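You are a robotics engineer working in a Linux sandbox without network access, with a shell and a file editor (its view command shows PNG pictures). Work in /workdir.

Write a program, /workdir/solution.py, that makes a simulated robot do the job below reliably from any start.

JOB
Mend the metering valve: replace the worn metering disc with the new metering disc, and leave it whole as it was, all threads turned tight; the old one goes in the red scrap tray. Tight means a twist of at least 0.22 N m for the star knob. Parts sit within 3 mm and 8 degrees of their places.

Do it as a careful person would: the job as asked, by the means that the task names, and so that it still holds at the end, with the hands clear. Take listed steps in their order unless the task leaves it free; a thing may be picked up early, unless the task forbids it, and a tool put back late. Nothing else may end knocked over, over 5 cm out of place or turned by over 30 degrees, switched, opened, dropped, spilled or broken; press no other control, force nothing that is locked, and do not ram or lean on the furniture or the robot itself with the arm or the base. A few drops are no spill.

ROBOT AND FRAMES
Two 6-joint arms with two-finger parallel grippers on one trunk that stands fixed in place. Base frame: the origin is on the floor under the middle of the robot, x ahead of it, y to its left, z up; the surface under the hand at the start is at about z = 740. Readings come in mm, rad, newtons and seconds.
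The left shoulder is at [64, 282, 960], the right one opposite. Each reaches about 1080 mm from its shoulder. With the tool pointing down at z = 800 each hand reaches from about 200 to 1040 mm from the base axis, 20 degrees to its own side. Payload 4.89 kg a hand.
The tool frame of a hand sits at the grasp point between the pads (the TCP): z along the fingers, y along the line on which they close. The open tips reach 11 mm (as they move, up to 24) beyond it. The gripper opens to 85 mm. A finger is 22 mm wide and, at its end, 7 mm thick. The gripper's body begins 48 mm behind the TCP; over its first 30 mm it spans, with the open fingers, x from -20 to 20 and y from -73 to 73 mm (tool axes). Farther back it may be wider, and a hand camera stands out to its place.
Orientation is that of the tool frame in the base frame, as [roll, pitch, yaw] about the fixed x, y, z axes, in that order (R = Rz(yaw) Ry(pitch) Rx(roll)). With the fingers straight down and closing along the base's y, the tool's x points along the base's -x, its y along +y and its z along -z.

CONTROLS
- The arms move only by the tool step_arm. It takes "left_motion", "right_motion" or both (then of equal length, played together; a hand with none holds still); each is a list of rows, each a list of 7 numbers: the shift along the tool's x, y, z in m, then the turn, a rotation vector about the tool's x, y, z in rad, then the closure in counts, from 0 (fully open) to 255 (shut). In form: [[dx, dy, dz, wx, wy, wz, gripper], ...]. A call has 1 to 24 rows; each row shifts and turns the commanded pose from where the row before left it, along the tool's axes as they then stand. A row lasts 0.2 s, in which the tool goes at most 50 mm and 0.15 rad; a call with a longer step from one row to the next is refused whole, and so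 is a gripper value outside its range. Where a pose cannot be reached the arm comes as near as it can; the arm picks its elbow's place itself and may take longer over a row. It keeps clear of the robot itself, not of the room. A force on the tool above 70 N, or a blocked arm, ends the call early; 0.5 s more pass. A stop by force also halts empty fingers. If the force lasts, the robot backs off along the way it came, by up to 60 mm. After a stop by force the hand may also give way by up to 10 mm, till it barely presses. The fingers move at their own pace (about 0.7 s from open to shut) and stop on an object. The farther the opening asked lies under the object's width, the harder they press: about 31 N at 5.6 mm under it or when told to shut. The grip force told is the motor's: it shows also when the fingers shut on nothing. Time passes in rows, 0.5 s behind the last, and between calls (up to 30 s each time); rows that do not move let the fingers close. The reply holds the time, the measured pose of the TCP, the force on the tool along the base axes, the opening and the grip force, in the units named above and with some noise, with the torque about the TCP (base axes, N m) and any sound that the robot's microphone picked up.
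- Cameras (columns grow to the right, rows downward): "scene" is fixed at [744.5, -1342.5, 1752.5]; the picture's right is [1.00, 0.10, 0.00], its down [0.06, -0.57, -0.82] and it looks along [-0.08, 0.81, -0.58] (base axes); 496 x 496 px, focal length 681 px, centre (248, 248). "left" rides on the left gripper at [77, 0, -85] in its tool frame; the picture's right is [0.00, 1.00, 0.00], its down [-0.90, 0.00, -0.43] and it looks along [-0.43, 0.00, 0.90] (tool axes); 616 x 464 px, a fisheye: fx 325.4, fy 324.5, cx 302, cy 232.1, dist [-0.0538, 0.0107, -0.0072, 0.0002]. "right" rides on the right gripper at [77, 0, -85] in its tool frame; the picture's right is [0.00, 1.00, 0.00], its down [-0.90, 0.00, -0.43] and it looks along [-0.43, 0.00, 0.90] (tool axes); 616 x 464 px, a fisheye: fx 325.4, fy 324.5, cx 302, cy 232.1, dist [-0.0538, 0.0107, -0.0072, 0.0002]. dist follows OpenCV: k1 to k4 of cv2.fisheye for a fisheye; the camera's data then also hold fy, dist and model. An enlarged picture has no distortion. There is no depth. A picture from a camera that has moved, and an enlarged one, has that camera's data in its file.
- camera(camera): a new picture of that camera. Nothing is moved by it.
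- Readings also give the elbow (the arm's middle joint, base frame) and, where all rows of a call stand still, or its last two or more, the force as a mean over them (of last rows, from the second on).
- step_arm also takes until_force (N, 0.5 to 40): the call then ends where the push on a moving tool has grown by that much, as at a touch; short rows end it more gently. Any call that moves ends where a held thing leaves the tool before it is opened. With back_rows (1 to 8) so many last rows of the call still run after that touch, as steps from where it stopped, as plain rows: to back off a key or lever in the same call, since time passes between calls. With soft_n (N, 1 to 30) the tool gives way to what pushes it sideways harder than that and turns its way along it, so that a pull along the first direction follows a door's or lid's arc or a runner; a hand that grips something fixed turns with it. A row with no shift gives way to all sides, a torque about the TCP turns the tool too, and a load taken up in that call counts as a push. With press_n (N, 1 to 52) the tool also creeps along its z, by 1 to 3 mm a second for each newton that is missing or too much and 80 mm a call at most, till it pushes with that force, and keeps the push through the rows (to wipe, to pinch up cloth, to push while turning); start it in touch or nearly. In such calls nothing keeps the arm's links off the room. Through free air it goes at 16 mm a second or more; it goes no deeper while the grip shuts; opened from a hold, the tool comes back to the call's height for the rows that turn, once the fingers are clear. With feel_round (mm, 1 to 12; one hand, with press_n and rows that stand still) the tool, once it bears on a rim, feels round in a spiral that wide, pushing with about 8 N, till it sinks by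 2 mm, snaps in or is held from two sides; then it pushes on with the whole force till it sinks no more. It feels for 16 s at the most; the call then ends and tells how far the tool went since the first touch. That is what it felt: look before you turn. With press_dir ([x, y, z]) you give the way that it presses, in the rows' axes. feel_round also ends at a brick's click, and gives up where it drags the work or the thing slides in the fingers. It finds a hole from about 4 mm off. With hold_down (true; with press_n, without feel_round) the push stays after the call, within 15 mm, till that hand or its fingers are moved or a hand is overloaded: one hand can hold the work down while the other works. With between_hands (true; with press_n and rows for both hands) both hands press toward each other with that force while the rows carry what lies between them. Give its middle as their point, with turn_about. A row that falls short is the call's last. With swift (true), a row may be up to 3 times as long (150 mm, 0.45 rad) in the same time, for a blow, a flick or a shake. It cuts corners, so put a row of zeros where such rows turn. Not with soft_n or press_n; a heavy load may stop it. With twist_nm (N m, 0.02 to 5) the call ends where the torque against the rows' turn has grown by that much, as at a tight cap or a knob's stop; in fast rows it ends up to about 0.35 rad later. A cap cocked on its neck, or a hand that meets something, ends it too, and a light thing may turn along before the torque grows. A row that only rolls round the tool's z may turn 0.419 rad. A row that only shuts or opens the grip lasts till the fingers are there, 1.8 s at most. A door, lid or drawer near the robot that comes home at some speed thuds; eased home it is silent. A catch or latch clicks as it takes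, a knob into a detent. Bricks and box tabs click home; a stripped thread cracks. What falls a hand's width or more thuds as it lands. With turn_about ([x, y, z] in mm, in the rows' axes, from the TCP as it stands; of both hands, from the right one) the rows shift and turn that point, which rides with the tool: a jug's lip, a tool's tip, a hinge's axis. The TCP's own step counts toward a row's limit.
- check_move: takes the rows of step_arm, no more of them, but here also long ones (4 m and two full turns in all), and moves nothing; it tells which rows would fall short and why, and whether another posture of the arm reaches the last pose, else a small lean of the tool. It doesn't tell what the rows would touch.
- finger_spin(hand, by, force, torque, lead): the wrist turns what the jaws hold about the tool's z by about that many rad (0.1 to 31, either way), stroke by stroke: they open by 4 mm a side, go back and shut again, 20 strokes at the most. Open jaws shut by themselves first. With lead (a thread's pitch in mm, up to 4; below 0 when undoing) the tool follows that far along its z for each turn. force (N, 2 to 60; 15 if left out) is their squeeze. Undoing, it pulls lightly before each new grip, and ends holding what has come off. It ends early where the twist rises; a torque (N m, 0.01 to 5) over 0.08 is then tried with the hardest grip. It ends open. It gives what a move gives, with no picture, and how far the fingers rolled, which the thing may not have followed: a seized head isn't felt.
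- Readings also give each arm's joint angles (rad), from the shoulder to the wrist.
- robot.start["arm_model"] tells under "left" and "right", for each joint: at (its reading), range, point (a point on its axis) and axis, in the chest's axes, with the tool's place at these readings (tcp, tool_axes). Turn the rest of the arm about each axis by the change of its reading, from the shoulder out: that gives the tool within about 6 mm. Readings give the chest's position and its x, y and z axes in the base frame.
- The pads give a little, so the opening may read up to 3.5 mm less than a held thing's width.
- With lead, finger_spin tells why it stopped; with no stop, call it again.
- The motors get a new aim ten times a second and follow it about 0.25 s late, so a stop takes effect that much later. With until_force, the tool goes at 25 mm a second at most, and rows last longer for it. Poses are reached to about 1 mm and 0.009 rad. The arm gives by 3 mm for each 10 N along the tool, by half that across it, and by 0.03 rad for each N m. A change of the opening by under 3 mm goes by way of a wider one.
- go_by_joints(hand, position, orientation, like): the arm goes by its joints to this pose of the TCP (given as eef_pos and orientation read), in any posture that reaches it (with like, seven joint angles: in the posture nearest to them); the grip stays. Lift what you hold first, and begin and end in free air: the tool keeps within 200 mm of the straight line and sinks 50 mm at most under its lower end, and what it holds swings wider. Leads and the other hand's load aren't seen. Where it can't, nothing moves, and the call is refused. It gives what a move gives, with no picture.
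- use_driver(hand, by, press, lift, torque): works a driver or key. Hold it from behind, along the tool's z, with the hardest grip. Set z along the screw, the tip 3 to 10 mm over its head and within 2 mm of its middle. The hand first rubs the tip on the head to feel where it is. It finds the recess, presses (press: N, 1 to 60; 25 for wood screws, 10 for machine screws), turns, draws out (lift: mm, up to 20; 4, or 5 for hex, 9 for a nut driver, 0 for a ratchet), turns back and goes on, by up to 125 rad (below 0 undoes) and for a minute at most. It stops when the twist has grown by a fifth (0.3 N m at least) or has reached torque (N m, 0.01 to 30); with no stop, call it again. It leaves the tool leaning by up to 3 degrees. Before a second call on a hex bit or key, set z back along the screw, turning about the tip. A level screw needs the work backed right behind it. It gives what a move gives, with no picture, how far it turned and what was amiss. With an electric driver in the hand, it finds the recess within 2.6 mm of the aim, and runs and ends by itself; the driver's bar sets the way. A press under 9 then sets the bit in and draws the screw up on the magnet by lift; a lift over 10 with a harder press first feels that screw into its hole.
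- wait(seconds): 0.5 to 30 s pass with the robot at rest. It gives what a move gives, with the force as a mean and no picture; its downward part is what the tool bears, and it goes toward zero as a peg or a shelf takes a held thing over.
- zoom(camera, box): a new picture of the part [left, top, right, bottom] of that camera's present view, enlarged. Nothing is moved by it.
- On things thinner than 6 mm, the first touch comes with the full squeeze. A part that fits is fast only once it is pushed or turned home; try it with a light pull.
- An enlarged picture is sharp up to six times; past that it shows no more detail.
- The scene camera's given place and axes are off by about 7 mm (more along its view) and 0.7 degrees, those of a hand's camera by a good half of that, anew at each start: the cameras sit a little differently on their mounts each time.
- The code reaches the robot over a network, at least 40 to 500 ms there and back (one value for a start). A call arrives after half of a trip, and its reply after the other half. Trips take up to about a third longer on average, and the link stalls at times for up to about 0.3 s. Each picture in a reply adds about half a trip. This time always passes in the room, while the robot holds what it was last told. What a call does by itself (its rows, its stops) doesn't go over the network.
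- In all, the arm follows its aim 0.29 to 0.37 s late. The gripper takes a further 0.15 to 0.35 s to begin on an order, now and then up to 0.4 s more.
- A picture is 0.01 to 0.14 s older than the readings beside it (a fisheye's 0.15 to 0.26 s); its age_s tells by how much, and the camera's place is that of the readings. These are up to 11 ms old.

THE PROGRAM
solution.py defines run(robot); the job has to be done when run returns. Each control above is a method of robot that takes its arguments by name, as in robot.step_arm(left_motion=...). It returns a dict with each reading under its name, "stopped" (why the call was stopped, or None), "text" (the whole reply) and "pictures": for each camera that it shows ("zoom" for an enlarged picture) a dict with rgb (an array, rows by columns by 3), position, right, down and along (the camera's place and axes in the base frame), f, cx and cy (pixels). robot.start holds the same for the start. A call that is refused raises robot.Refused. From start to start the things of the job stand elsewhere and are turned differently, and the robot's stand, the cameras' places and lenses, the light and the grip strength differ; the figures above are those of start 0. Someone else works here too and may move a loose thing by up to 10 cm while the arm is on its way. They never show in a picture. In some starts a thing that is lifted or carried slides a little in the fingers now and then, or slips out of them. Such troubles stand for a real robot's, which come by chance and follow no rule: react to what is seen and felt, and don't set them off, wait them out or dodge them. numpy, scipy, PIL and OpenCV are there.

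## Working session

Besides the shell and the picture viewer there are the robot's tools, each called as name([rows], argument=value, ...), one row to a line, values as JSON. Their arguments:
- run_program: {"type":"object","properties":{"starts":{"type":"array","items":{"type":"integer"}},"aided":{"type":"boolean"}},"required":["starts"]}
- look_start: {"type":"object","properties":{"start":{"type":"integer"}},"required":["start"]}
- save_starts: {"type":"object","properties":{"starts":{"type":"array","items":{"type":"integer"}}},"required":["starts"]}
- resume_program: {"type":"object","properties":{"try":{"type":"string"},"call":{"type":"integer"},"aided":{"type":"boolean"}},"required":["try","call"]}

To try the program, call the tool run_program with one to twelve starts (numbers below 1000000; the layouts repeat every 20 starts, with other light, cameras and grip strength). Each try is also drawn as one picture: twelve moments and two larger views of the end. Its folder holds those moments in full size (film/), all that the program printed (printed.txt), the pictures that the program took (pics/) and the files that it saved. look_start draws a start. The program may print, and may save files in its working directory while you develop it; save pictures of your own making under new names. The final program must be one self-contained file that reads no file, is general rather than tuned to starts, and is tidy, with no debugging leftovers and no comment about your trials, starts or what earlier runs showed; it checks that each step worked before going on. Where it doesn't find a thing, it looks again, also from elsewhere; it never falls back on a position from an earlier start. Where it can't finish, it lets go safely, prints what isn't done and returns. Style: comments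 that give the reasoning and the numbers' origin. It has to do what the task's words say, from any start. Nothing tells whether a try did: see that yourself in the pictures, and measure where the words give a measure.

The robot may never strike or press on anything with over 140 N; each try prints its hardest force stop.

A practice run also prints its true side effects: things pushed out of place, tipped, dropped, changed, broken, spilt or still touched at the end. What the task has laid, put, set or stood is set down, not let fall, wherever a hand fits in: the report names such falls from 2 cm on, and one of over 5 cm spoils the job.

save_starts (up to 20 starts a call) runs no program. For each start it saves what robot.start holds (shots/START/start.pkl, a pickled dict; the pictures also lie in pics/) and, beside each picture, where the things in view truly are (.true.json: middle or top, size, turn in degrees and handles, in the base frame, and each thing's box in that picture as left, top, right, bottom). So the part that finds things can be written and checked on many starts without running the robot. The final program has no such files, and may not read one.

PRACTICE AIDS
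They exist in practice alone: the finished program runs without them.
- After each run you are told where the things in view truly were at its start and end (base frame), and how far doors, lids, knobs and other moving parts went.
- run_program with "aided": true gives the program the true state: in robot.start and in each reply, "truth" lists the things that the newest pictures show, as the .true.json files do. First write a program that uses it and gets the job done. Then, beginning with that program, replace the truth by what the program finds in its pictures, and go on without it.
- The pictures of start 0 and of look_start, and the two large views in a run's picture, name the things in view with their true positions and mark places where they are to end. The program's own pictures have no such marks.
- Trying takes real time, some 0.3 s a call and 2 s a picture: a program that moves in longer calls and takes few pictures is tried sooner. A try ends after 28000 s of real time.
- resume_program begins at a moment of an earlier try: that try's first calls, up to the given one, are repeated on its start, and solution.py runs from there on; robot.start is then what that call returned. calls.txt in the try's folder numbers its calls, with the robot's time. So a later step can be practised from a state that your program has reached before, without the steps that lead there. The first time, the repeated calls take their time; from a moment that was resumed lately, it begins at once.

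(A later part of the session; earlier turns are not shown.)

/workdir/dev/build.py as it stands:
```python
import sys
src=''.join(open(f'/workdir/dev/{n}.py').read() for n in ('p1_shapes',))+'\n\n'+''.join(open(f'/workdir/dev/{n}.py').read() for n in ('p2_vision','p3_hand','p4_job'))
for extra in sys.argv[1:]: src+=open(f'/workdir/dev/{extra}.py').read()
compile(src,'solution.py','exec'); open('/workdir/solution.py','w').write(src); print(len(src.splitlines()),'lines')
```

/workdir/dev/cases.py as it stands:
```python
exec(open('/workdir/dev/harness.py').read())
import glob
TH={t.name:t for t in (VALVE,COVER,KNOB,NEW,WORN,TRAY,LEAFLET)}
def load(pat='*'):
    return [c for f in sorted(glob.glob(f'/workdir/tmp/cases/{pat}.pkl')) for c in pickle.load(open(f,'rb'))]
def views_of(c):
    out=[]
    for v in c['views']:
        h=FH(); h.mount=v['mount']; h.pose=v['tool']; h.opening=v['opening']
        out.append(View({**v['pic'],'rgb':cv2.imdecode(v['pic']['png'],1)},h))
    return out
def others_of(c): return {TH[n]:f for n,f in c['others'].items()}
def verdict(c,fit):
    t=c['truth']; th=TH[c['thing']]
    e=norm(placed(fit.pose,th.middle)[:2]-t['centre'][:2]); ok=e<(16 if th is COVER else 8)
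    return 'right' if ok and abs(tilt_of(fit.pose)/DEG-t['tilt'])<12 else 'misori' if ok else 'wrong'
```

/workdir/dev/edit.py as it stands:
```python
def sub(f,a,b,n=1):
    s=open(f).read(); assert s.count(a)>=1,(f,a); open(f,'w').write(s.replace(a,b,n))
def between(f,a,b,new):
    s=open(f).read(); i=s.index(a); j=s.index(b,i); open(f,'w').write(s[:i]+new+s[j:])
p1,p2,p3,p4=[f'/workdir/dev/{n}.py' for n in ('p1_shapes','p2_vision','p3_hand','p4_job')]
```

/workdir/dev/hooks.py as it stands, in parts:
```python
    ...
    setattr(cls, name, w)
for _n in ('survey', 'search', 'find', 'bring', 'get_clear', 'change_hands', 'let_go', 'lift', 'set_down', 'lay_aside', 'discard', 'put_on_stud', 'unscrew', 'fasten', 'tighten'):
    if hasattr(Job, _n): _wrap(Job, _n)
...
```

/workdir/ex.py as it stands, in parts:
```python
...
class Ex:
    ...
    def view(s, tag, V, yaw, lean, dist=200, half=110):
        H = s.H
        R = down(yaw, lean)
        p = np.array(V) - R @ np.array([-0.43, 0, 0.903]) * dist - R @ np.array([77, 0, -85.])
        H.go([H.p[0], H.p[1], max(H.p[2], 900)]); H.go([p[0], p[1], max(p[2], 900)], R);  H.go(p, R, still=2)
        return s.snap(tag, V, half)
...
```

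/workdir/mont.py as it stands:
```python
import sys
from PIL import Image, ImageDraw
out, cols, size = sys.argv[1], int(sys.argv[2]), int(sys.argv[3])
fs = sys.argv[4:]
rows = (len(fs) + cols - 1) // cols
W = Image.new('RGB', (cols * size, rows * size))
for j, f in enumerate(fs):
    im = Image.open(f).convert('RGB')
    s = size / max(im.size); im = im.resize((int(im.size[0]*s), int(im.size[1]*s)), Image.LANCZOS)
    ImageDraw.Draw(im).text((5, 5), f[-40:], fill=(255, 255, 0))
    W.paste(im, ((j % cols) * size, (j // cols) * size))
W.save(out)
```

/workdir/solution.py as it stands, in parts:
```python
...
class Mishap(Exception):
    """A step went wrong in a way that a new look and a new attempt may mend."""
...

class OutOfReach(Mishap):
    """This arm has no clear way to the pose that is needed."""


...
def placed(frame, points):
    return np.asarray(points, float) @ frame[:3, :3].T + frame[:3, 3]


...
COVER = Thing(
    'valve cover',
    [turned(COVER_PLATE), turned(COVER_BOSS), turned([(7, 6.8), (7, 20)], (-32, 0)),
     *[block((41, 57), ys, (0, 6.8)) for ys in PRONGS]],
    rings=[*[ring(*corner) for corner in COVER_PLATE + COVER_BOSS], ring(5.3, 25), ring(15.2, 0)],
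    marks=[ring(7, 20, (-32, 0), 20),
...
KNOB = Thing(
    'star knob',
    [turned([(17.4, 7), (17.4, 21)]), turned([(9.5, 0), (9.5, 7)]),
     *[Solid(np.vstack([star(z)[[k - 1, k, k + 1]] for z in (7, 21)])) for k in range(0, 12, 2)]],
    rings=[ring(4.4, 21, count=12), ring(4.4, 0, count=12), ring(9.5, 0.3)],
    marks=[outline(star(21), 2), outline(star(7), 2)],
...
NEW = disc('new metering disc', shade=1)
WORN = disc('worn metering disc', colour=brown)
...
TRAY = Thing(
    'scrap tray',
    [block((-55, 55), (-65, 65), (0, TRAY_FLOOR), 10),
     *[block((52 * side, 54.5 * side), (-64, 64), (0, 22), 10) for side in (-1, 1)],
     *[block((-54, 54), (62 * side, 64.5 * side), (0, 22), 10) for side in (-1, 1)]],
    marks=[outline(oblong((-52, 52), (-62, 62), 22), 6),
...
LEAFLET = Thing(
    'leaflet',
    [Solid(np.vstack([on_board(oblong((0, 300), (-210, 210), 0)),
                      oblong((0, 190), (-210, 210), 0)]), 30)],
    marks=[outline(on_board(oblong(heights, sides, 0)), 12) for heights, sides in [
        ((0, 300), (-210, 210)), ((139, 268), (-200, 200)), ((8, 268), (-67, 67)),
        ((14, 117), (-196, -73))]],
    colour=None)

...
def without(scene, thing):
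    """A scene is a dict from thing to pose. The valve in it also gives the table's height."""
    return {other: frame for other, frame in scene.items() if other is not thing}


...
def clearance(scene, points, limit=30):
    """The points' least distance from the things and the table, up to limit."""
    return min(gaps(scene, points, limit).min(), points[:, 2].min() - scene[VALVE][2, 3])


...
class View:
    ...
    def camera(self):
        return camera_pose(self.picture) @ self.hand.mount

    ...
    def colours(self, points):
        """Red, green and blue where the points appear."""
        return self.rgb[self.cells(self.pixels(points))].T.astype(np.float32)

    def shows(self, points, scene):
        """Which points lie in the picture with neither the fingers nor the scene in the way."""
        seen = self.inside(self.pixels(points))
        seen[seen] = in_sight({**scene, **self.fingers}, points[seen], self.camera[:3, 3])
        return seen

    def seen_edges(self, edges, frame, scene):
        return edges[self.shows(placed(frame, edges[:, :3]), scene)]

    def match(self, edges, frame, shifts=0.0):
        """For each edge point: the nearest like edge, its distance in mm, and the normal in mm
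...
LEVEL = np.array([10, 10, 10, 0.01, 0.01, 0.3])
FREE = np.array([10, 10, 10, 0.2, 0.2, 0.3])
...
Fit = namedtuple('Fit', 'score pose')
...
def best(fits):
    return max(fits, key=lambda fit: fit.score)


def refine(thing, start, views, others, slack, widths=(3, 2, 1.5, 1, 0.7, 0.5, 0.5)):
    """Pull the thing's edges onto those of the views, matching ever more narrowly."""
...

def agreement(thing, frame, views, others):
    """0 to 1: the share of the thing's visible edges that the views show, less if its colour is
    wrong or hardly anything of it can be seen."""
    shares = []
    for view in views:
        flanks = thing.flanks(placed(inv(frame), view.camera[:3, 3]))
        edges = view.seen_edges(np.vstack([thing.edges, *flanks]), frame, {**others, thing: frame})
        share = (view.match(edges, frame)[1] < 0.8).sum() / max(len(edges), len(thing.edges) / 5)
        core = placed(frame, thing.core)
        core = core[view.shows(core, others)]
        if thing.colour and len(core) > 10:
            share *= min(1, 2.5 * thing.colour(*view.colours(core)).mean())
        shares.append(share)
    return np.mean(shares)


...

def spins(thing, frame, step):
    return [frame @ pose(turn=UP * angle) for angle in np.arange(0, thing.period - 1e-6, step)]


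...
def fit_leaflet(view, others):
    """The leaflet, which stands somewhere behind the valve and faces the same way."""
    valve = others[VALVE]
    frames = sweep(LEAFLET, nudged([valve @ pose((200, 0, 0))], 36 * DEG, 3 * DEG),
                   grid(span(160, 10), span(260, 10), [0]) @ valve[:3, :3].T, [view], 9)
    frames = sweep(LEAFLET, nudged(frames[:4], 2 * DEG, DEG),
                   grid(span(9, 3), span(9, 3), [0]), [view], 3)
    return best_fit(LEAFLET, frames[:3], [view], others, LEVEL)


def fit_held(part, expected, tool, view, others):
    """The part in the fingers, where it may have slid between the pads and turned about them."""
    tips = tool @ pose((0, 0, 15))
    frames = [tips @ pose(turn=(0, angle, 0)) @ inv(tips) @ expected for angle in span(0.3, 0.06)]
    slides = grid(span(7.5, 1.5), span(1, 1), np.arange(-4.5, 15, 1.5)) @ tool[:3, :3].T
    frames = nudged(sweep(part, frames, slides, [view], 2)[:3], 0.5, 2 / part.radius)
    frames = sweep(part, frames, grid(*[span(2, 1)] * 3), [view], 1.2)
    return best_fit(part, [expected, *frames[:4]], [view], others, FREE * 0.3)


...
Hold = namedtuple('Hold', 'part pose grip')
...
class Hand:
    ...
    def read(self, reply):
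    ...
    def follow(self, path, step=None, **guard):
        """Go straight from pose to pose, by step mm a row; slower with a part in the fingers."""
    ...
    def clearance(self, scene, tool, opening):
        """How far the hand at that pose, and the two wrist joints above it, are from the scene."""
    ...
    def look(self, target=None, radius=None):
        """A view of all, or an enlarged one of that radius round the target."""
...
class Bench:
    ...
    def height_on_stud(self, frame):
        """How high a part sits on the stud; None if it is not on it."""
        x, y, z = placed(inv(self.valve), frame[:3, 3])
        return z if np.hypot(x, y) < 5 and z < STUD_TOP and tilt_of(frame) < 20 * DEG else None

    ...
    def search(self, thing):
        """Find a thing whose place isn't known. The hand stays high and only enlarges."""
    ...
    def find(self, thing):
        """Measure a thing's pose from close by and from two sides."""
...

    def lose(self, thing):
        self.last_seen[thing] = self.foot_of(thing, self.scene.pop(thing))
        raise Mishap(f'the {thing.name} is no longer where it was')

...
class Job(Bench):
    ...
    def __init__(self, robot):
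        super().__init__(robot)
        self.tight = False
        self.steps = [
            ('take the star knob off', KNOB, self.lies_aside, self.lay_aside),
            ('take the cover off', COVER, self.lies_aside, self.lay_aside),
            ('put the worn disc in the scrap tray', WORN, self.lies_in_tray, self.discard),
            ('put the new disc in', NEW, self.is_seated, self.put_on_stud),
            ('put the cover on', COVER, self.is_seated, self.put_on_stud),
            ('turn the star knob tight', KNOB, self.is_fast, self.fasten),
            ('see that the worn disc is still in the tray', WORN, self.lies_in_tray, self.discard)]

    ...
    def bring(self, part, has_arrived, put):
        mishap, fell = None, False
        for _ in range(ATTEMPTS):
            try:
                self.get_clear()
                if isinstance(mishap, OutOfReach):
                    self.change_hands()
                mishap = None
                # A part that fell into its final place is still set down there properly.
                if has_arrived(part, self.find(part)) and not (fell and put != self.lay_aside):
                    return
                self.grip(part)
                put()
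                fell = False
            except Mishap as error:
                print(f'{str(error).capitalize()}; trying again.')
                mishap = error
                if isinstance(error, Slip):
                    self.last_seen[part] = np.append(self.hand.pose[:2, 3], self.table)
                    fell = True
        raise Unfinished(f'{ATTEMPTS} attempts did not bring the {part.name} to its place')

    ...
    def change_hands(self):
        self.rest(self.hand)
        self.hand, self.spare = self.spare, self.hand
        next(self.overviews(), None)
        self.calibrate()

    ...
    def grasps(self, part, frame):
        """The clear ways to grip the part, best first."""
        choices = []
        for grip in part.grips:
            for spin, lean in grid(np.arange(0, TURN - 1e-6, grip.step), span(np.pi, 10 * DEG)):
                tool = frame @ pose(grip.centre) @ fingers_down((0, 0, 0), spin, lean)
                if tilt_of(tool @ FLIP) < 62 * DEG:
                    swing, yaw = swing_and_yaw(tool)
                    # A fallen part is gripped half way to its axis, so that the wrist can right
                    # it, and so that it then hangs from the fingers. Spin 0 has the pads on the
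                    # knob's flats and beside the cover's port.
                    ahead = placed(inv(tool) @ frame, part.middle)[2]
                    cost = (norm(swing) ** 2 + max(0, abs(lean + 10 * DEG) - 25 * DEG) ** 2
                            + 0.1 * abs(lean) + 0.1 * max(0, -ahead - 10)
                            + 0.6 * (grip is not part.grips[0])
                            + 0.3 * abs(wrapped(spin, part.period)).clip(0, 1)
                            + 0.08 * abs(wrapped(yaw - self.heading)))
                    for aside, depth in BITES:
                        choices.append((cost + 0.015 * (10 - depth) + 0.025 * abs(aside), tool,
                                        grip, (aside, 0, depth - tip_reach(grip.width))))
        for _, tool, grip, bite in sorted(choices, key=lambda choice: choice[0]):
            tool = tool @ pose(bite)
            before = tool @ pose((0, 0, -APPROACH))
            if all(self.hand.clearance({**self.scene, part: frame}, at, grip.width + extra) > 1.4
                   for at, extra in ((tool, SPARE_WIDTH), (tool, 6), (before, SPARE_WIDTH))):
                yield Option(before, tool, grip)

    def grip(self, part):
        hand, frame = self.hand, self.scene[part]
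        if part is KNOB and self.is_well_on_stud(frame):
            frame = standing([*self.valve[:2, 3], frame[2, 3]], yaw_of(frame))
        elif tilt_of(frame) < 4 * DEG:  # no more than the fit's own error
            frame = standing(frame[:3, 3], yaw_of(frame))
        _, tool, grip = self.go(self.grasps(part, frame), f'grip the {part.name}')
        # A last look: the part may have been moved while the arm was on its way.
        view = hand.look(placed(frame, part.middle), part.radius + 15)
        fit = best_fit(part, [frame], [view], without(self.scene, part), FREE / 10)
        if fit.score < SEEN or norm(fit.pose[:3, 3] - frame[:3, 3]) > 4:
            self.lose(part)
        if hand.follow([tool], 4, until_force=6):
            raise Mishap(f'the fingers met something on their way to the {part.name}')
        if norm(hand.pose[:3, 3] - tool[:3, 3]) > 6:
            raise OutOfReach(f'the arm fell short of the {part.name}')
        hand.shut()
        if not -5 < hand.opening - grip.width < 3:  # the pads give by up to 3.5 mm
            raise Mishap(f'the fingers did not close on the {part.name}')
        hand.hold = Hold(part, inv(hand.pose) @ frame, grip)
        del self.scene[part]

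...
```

View /workdir/tmp/m1.png

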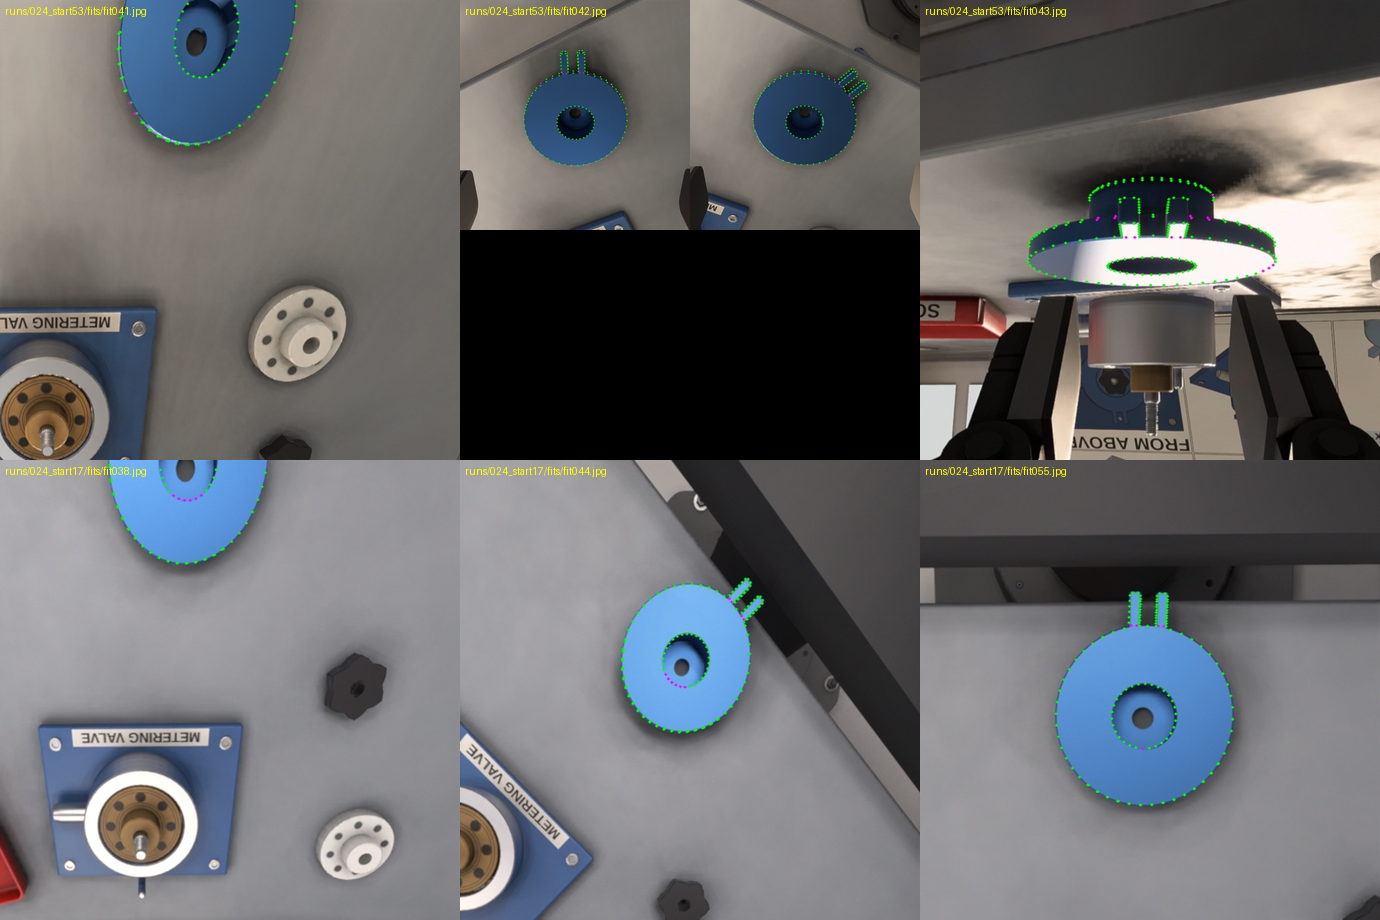

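```bash
cd /workdir; grep -n "scrap tray" runs/024_start51/log.txt | head -8 | cut -c1-230; sed -n 98,138p runs/024_start51/log.txt | grep -v "fit_lying\|fit_standing" | cut -c1-230; ls runs/024_start51 runs/024_start51/fits | tail -50 | tr '\n' ' '
```

```text
22:[ 25   43.0] > search scrap tray
25:[ 28   47.4]  fit_standing fit011 scrap tray 0.74 [750.0,1.8,740.0] tilt 0.0 yaw 164.2 mid [750.0,1.8,751.0] 0.2s  | true c [749.0, 1.0, 751.0] z [740.0, 762.0] tilt 0 yaw -16.0
26:[ 29   47.4]  fit_loose fit012 scrap tray 0.78 [751.2,3.4,740.0] tilt 0.0 yaw 164.9 mid [751.2,3.4,751.0] 0.4s  | true c [749.0, 1.0, 751.0] z [740.0, 762.0] tilt 0 yaw -16.0
247:[206  387.2] PRINT Giving up: 12 attempts did not bring the star knob to its place. Not done: take the star knob off; take the cover off; put the worn disc in the scrap tray; put the new disc in; put the cover on; turn the sta
[ 78  168.5] FORCED DROP star knob row 0 of 11
[ 79  171.9]     r 11r c101  p[662.0,181.7,806.0] q6 -2.55 w51.0 f[0.2,0.1,-0.3] tq[0.05,0.01,0.03] 
[ 80  174.3]     r  4r c255  p[662.0,181.7,806.2] q6 -2.55 w0.0 f[-0.1,-0.1,0.2] tq[-0.03,0.02,-0.01] 
[ 80  174.3] PRINT The star knob slipped out of the fingers; trying again.
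[ 80  174.3] > get_clear
[ 80  174.3] > let_go
[ 81  176.5]     r  7r c255  p[661.2,181.8,865.0] q6 -2.55 w0.0 f[-0.1,-0.3,0.3] tq[-0.01,0.0,-0.02] 
[ 81  176.5] > find star knob
[ 81  176.5] > search star knob
[ 83  183.2]     r 24r c0  p[576.1,54.0,1027.0] q6 -0.45 w84.7 f[-0.4,-1.0,0.4] tq[0.0,0.01,0.01] 
[ 84  185.0]     r  5r c0  p[568.9,42.4,1041.4] q6 -0.27 w84.7 f[-0.2,-0.4,0.2] tq[0.0,0.03,0.03] 
[ 85  185.0]  fit_leaflet fit037 leaflet 0.76 [697.5,238.4,738.5] tilt 0.5 yaw 39.7 mid [698.0,237.3,870.4] 1.8s  | true c [771.0, 299.0, 873.0] z [740.0, 1005.0] tilt 0 yaw -51.0
[ 86  185.0]  fit_loose fit046 star knob 1.00 [694.0,47.2,740.2] tilt 6.6 yaw 16.3 mid [694.8,46.3,750.6] 0.2s  | true c [692.0, 45.0, 752.0] z [739.0, 765.0] tilt 8 yaw -44.0
[ 88  192.5]     r 14r c0  p[681.6,41.9,856.4] q6 0.13 w84.7 f[0.5,-0.1,-0.3] tq[0.0,-0.02,-0.04] 
[ 91  196.5]     r 12r c0  p[689.7,32.1,854.2] q6 -0.79 w84.7 f[-0.1,-0.2,-0.0] tq[0.01,0.03,-0.02] 
[ 92  196.5]  fit_loose fit047 star knob 1.00 [692.2,46.3,742.3] tilt 7.2 yaw 15.9 mid [693.2,45.4,752.7] 0.3s  | true c [692.0, 45.0, 752.0] z [739.0, 765.0] tilt 8 yaw -44.0
[ 92  196.5] > grip star knob
[ 94  200.2]     r  7r c96  p[699.3,40.0,816.7] q6 -0.91 w52.4 f[0.3,-0.1,0.1] tq[0.02,0.0,-0.01] 
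[ 95  200.2]  best_fit fit048 star knob 1.00 [692.2,46.2,742.2] tilt 7.2 yaw 16.0 mid [693.1,45.3,752.6] 0.1s  | true c [692.0, 45.0, 752.0] z [739.0, 765.0] tilt 8 yaw -44.0
[ 96  203.8]     r 12r c96 {'until_force': 6} p[695.9,43.3,780.8] q6 -0.90 w52.4 f[-0.7,0.1,1.5] tq[0.0,-0.03,-0.02] stopped in row 12 (right hand): the force on the tool changed by as much as was asked; the
[ 96  203.8] PRINT The fingers met something on their way to the star knob; trying again.
[ 96  203.8] > get_clear
[ 96  203.8] > let_go
[ 97  206.4]     r  9r c96  p[700.7,38.7,864.3] q6 -0.91 w52.4 f[-0.2,-0.2,0.1] tq[-0.01,0.02,0.03] 
[ 97  206.4] > find star knob
[ 99  210.5]     r 13r c0  p[679.2,39.9,857.7] q6 0.12 w84.9 f[-0.2,-0.0,0.0] tq[0.02,-0.01,0.02] 
[102  214.5]     r 12r c0  p[688.8,31.4,856.8] q6 -0.80 w84.9 f[-0.0,-0.4,-0.0] tq[-0.03,-0.01,-0.02] 
[103  214.5]  fit_loose fit049 star knob 1.00 [692.4,46.0,742.2] tilt 6.0 yaw 15.4 mid [693.2,45.2,752.6] 0.3s  | true c [692.0, 45.0, 752.0] z [739.0, 765.0] tilt 8 yaw -44.0
[103  214.5] > grip star knob
[105  218.2]     r  7r c96  p[697.3,40.0,818.3] q6 -0.89 w52.6 f[0.2,-0.0,-0.1] tq[-0.02,-0.04,0.01] 
[106  218.2]  best_fit fit050 star knob 1.00 [692.5,45.9,742.0] tilt 6.2 yaw 15.5 mid [693.3,45.1,752.5] 0.0s  | true c [692.0, 45.0, 752.0] z [739.0, 765.0] tilt 8 yaw -44.0
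[107  222.1]     r 12r c96 {'until_force': 6} p[696.9,43.6,779.9] q6 -0.89 w52.6 f[0.7,-0.1,1.4] tq[0.02,-0.03,-0.02] stopped in row 12 (right hand): the force on the tool changed by as much as was asked; the
[107  222.1] PRINT The fingers met something on their way to the star knob; trying again.
fit019.jpg fit020.jpg fit021.jpg fit022.jpg fit023.jpg fit024.jpg fit025.jpg fit026.jpg fit027.jpg fit028.jpg fit029.jpg fit030.jpg fit031.jpg fit032.jpg fit033.jpg fit034.jpg fit035.jpg fit036.jpg fit037.jpg fit038.jpg fit039.jpg fit040.jpg fit041.jpg fit042.jpg fit043.jpg fit044.jpg fit045.jpg fit046.jpg fit047.jpg fit048.jpg fit049.jpg fit050.jpg fit051.jpg fit052.jpg fit053.jpg fit054.jpg fit055.jpg fit056.jpg fit057.jpg fit058.jpg fit059.jpg fit060.jpg fit061.jpg fit062.jpg fit063.jpg fit064.jpg fit065.jpg fit066.jpg fit067.jpg fit068.jpg 
```

```bash
cd /workdir; python mont.py tmp/m1.png 3 460 runs/024_start51/fits/fit012.jpg runs/024_start51/fits/fit046.jpg runs/024_start51/fits/fit048.jpg; ls runs/024_start51
```

```text
calls.txt
film
film.png
fits
log.txt
pics
printed.txt
rec.pkl
solution.py
```

View /workdir/tmp/m1.png

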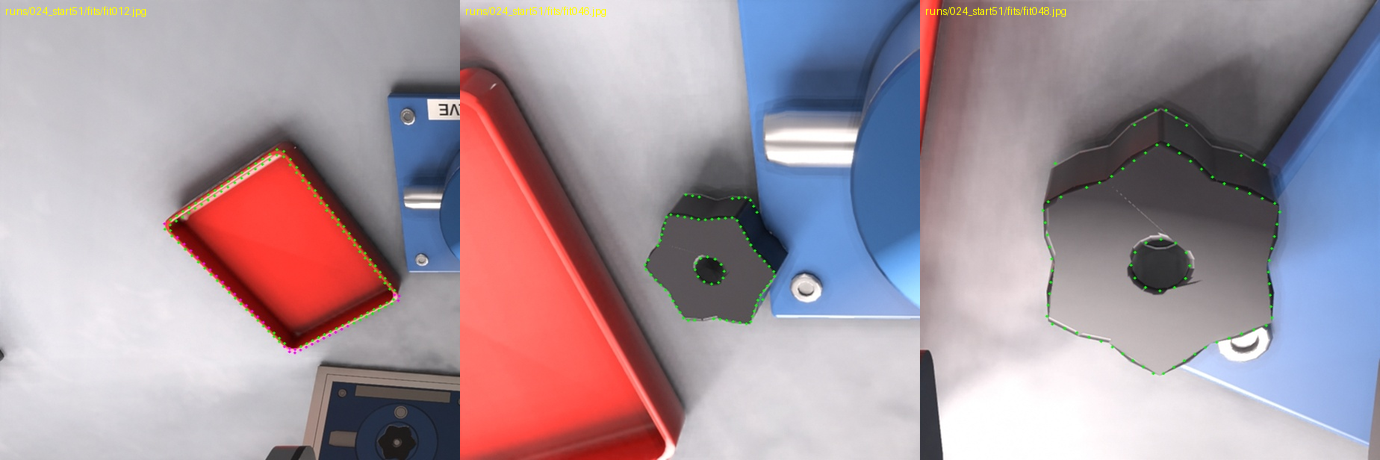

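```bash
cd /workdir; cp solution.py tmp/sol_024.py; cat > tmp/e.py <<'EOF'
exec(open('/workdir/dev/edit.py').read())
between(p2, 'def agreement(', 'def spins(', '''def agreement(thing, frame, view, others):
    """0 to 1: the share of the thing's visible edges that the view shows, less if hardly any of
    them can be seen."""
    flanks = thing.flanks(placed(inv(frame), view.camera[:3, 3]))
    edges = view.seen_edges(np.vstack([thing.edges, *flanks]), frame, {**others, thing: frame})
    return (view.match(edges, frame)[1] < 0.8).sum() / max(len(edges), len(thing.edges) / 5)


def likeness(thing, frame, view, others):
    """0 to 1: whether the view has the thing's colour there; two fifths of it suffice."""
    core = placed(frame, thing.core)
    core = core[view.shows(core, others)]
    return min(1, 2.5 * thing.colour(*view.colours(core)).mean()) if len(core) > 10 else 1


def best_fit(thing, frames, views, others, slack, resting=False, by_colour=True):
    """The best of these starts after refining. Glare bleaches a thing from some sides, so one
    view of its colour will do, and none is needed where the thing is known to be."""
    fits = []
    for frame in frames:
        frame = refine(thing, frame, views, others, slack)
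        score = np.mean([agreement(thing, frame, view, others) for view in views])
        if by_colour:
            score *= max(likeness(thing, frame, view, others) for view in views)
        if resting:
            # It neither floats nor sinks in, as far as a view tells: to 3 % of the distance.
            doubt = 0.03 * norm(views[0].camera[:3, 3] - frame[:3, 3])
            score /= 1 + (clearance(others, placed(frame, thing.skin)) / doubt) ** 4
        fits.append(Fit(score, frame))
    return best(fits)


''')
sub(p2, "    return best_fit(LEAFLET, frames[:3], [view], others, LEVEL)", "    return best_fit(LEAFLET, frames[:3], [view], others, LEVEL, by_colour=False)")
sub(p2, "[view], others, FREE * 0.3)", "[view], others, FREE * 0.3, by_colour=False)")
sub(p1, "((14, 117), (-196, -73))]],\n    colour=None)", "((14, 117), (-196, -73))]])")
sub(p1, '''class OutOfReach(Mishap):''', '''class Blocked(Mishap):
    """The fingers met something where there should be room."""


class OutOfReach(Mishap):''')
sub(p4, '''    def lose(self, thing):''', '''    def review(self):
        """Measure anew all that lies loose: it may have been pushed or moved."""
        for thing in (TRAY, KNOB, COVER, WORN, NEW):
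            if thing not in self.scene or self.height_on_stud(self.scene[thing]) is None:
                try:
                    self.find(thing)
                except Mishap:
                    self.scene[thing] = self.search(thing)

    def lose(self, thing):''')
sub(p4, '''        self.tight = False
        self.steps''', '''        self.tight = False
        self.failed_grips = []  # tool poses tried since the last grip that held
        self.steps''')
sub(p4, '''                    self.change_hands()
                mishap = None''', '''                    self.change_hands()
                if isinstance(mishap, Blocked):
                    self.review()
                mishap = None''')
sub(p4, '''                    ahead = placed(inv(tool) @ frame, part.middle)[2]
''', '''                    ahead = placed(inv(tool) @ frame, part.middle)[2]
                    failures = sum(abs(tool[:3, 1] @ old[:3, 1]) > 0.9 for old in self.failed_grips)
''')
sub(p4, '''                            + 0.6 * (grip is not part.grips[0])
''', '''                            + 0.6 * (grip is not part.grips[0]) + 0.25 * failures
''')
sub(p4, '''without(self.scene, part), FREE / 10)
''', '''without(self.scene, part), FREE / 10, by_colour=False)
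''')
sub(p4, '''        view = hand.look(placed(frame, part.middle), part.radius + 15)
        fit = best_fit(part, [frame], [view], without(self.scene, part), FREE / 10, by_colour=False)
''', '''        view = hand.look(placed(frame, part.middle), part.radius + 15)
        others = without(self.scene, part)
        fit = best_fit(part, [frame], [view], others, FREE / 10, by_colour=False)
''')
sub(p4, '''        if hand.follow([tool], 4, until_force=6):
            raise Mishap(f'the fingers met''', '''        self.failed_grips.append(tool)
        if hand.follow([tool], 4, until_force=6):
            raise Blocked(f'the fingers met''')
sub(p4, '''        hand.hold = Hold(part, inv(hand.pose) @ frame, grip)
''', '''        self.failed_grips.clear()
        hand.hold = Hold(part, inv(hand.pose) @ frame, grip)
''')
sub('/workdir/dev/hooks.py', "'change_hands', ", "'change_hands', 'review', ")
EOF
python tmp/e.py && python dev/build.py && awk 'length>100' solution.py; cat dev/t_cases.py; ls tmp/cases | wc -l
```

```text
1524 lines
exec(open('/workdir/dev/cases.py').read())
import multiprocessing as mp
mode=sys.argv[1]; C=[c for c in load(sys.argv[2] if len(sys.argv)>2 else '*') if c['thing']!='scrap tray' and c['truth']]
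def one(c):
    th=TH[c['thing']]; V=views_of(c); O=others_of(c); t=time.time()
    fit=Fit(agreement(th,c['pose'],V,O),c['pose']) if mode=='score' else fit_loose(th,c['foot'],V,O,c['reach'])
    return c['thing'].split()[-1],len(V),verdict(c,fit),round(float(fit.score),2),c['run'][9:]+'/'+str(c['n']),c['truth']['tilt'],round(time.time()-t,1)
if mode!='score': C=[c for c in C if (c['truth']['tilt']>3 or c['score']<0.88 or verdict(c,Fit(0,c['pose']))!='right') and (c['thing']=='star knob' or c['n']%3==0)]
R=mp.Pool(2).map(one,C,1)
for k in sorted({r[:3] for r in R}):
    v=sorted([r[3:] for r in R if r[:3]==k],reverse=k[2]!='right'); print(k,len(v),*[f'{a}:{b}@{c}' for a,b,c,d in v[:6]],'maxtime',max(x[3] for x in v))
14
```

```bash
cd /workdir; python dev/build.py hooks drops
```

```text
1648 lines
```

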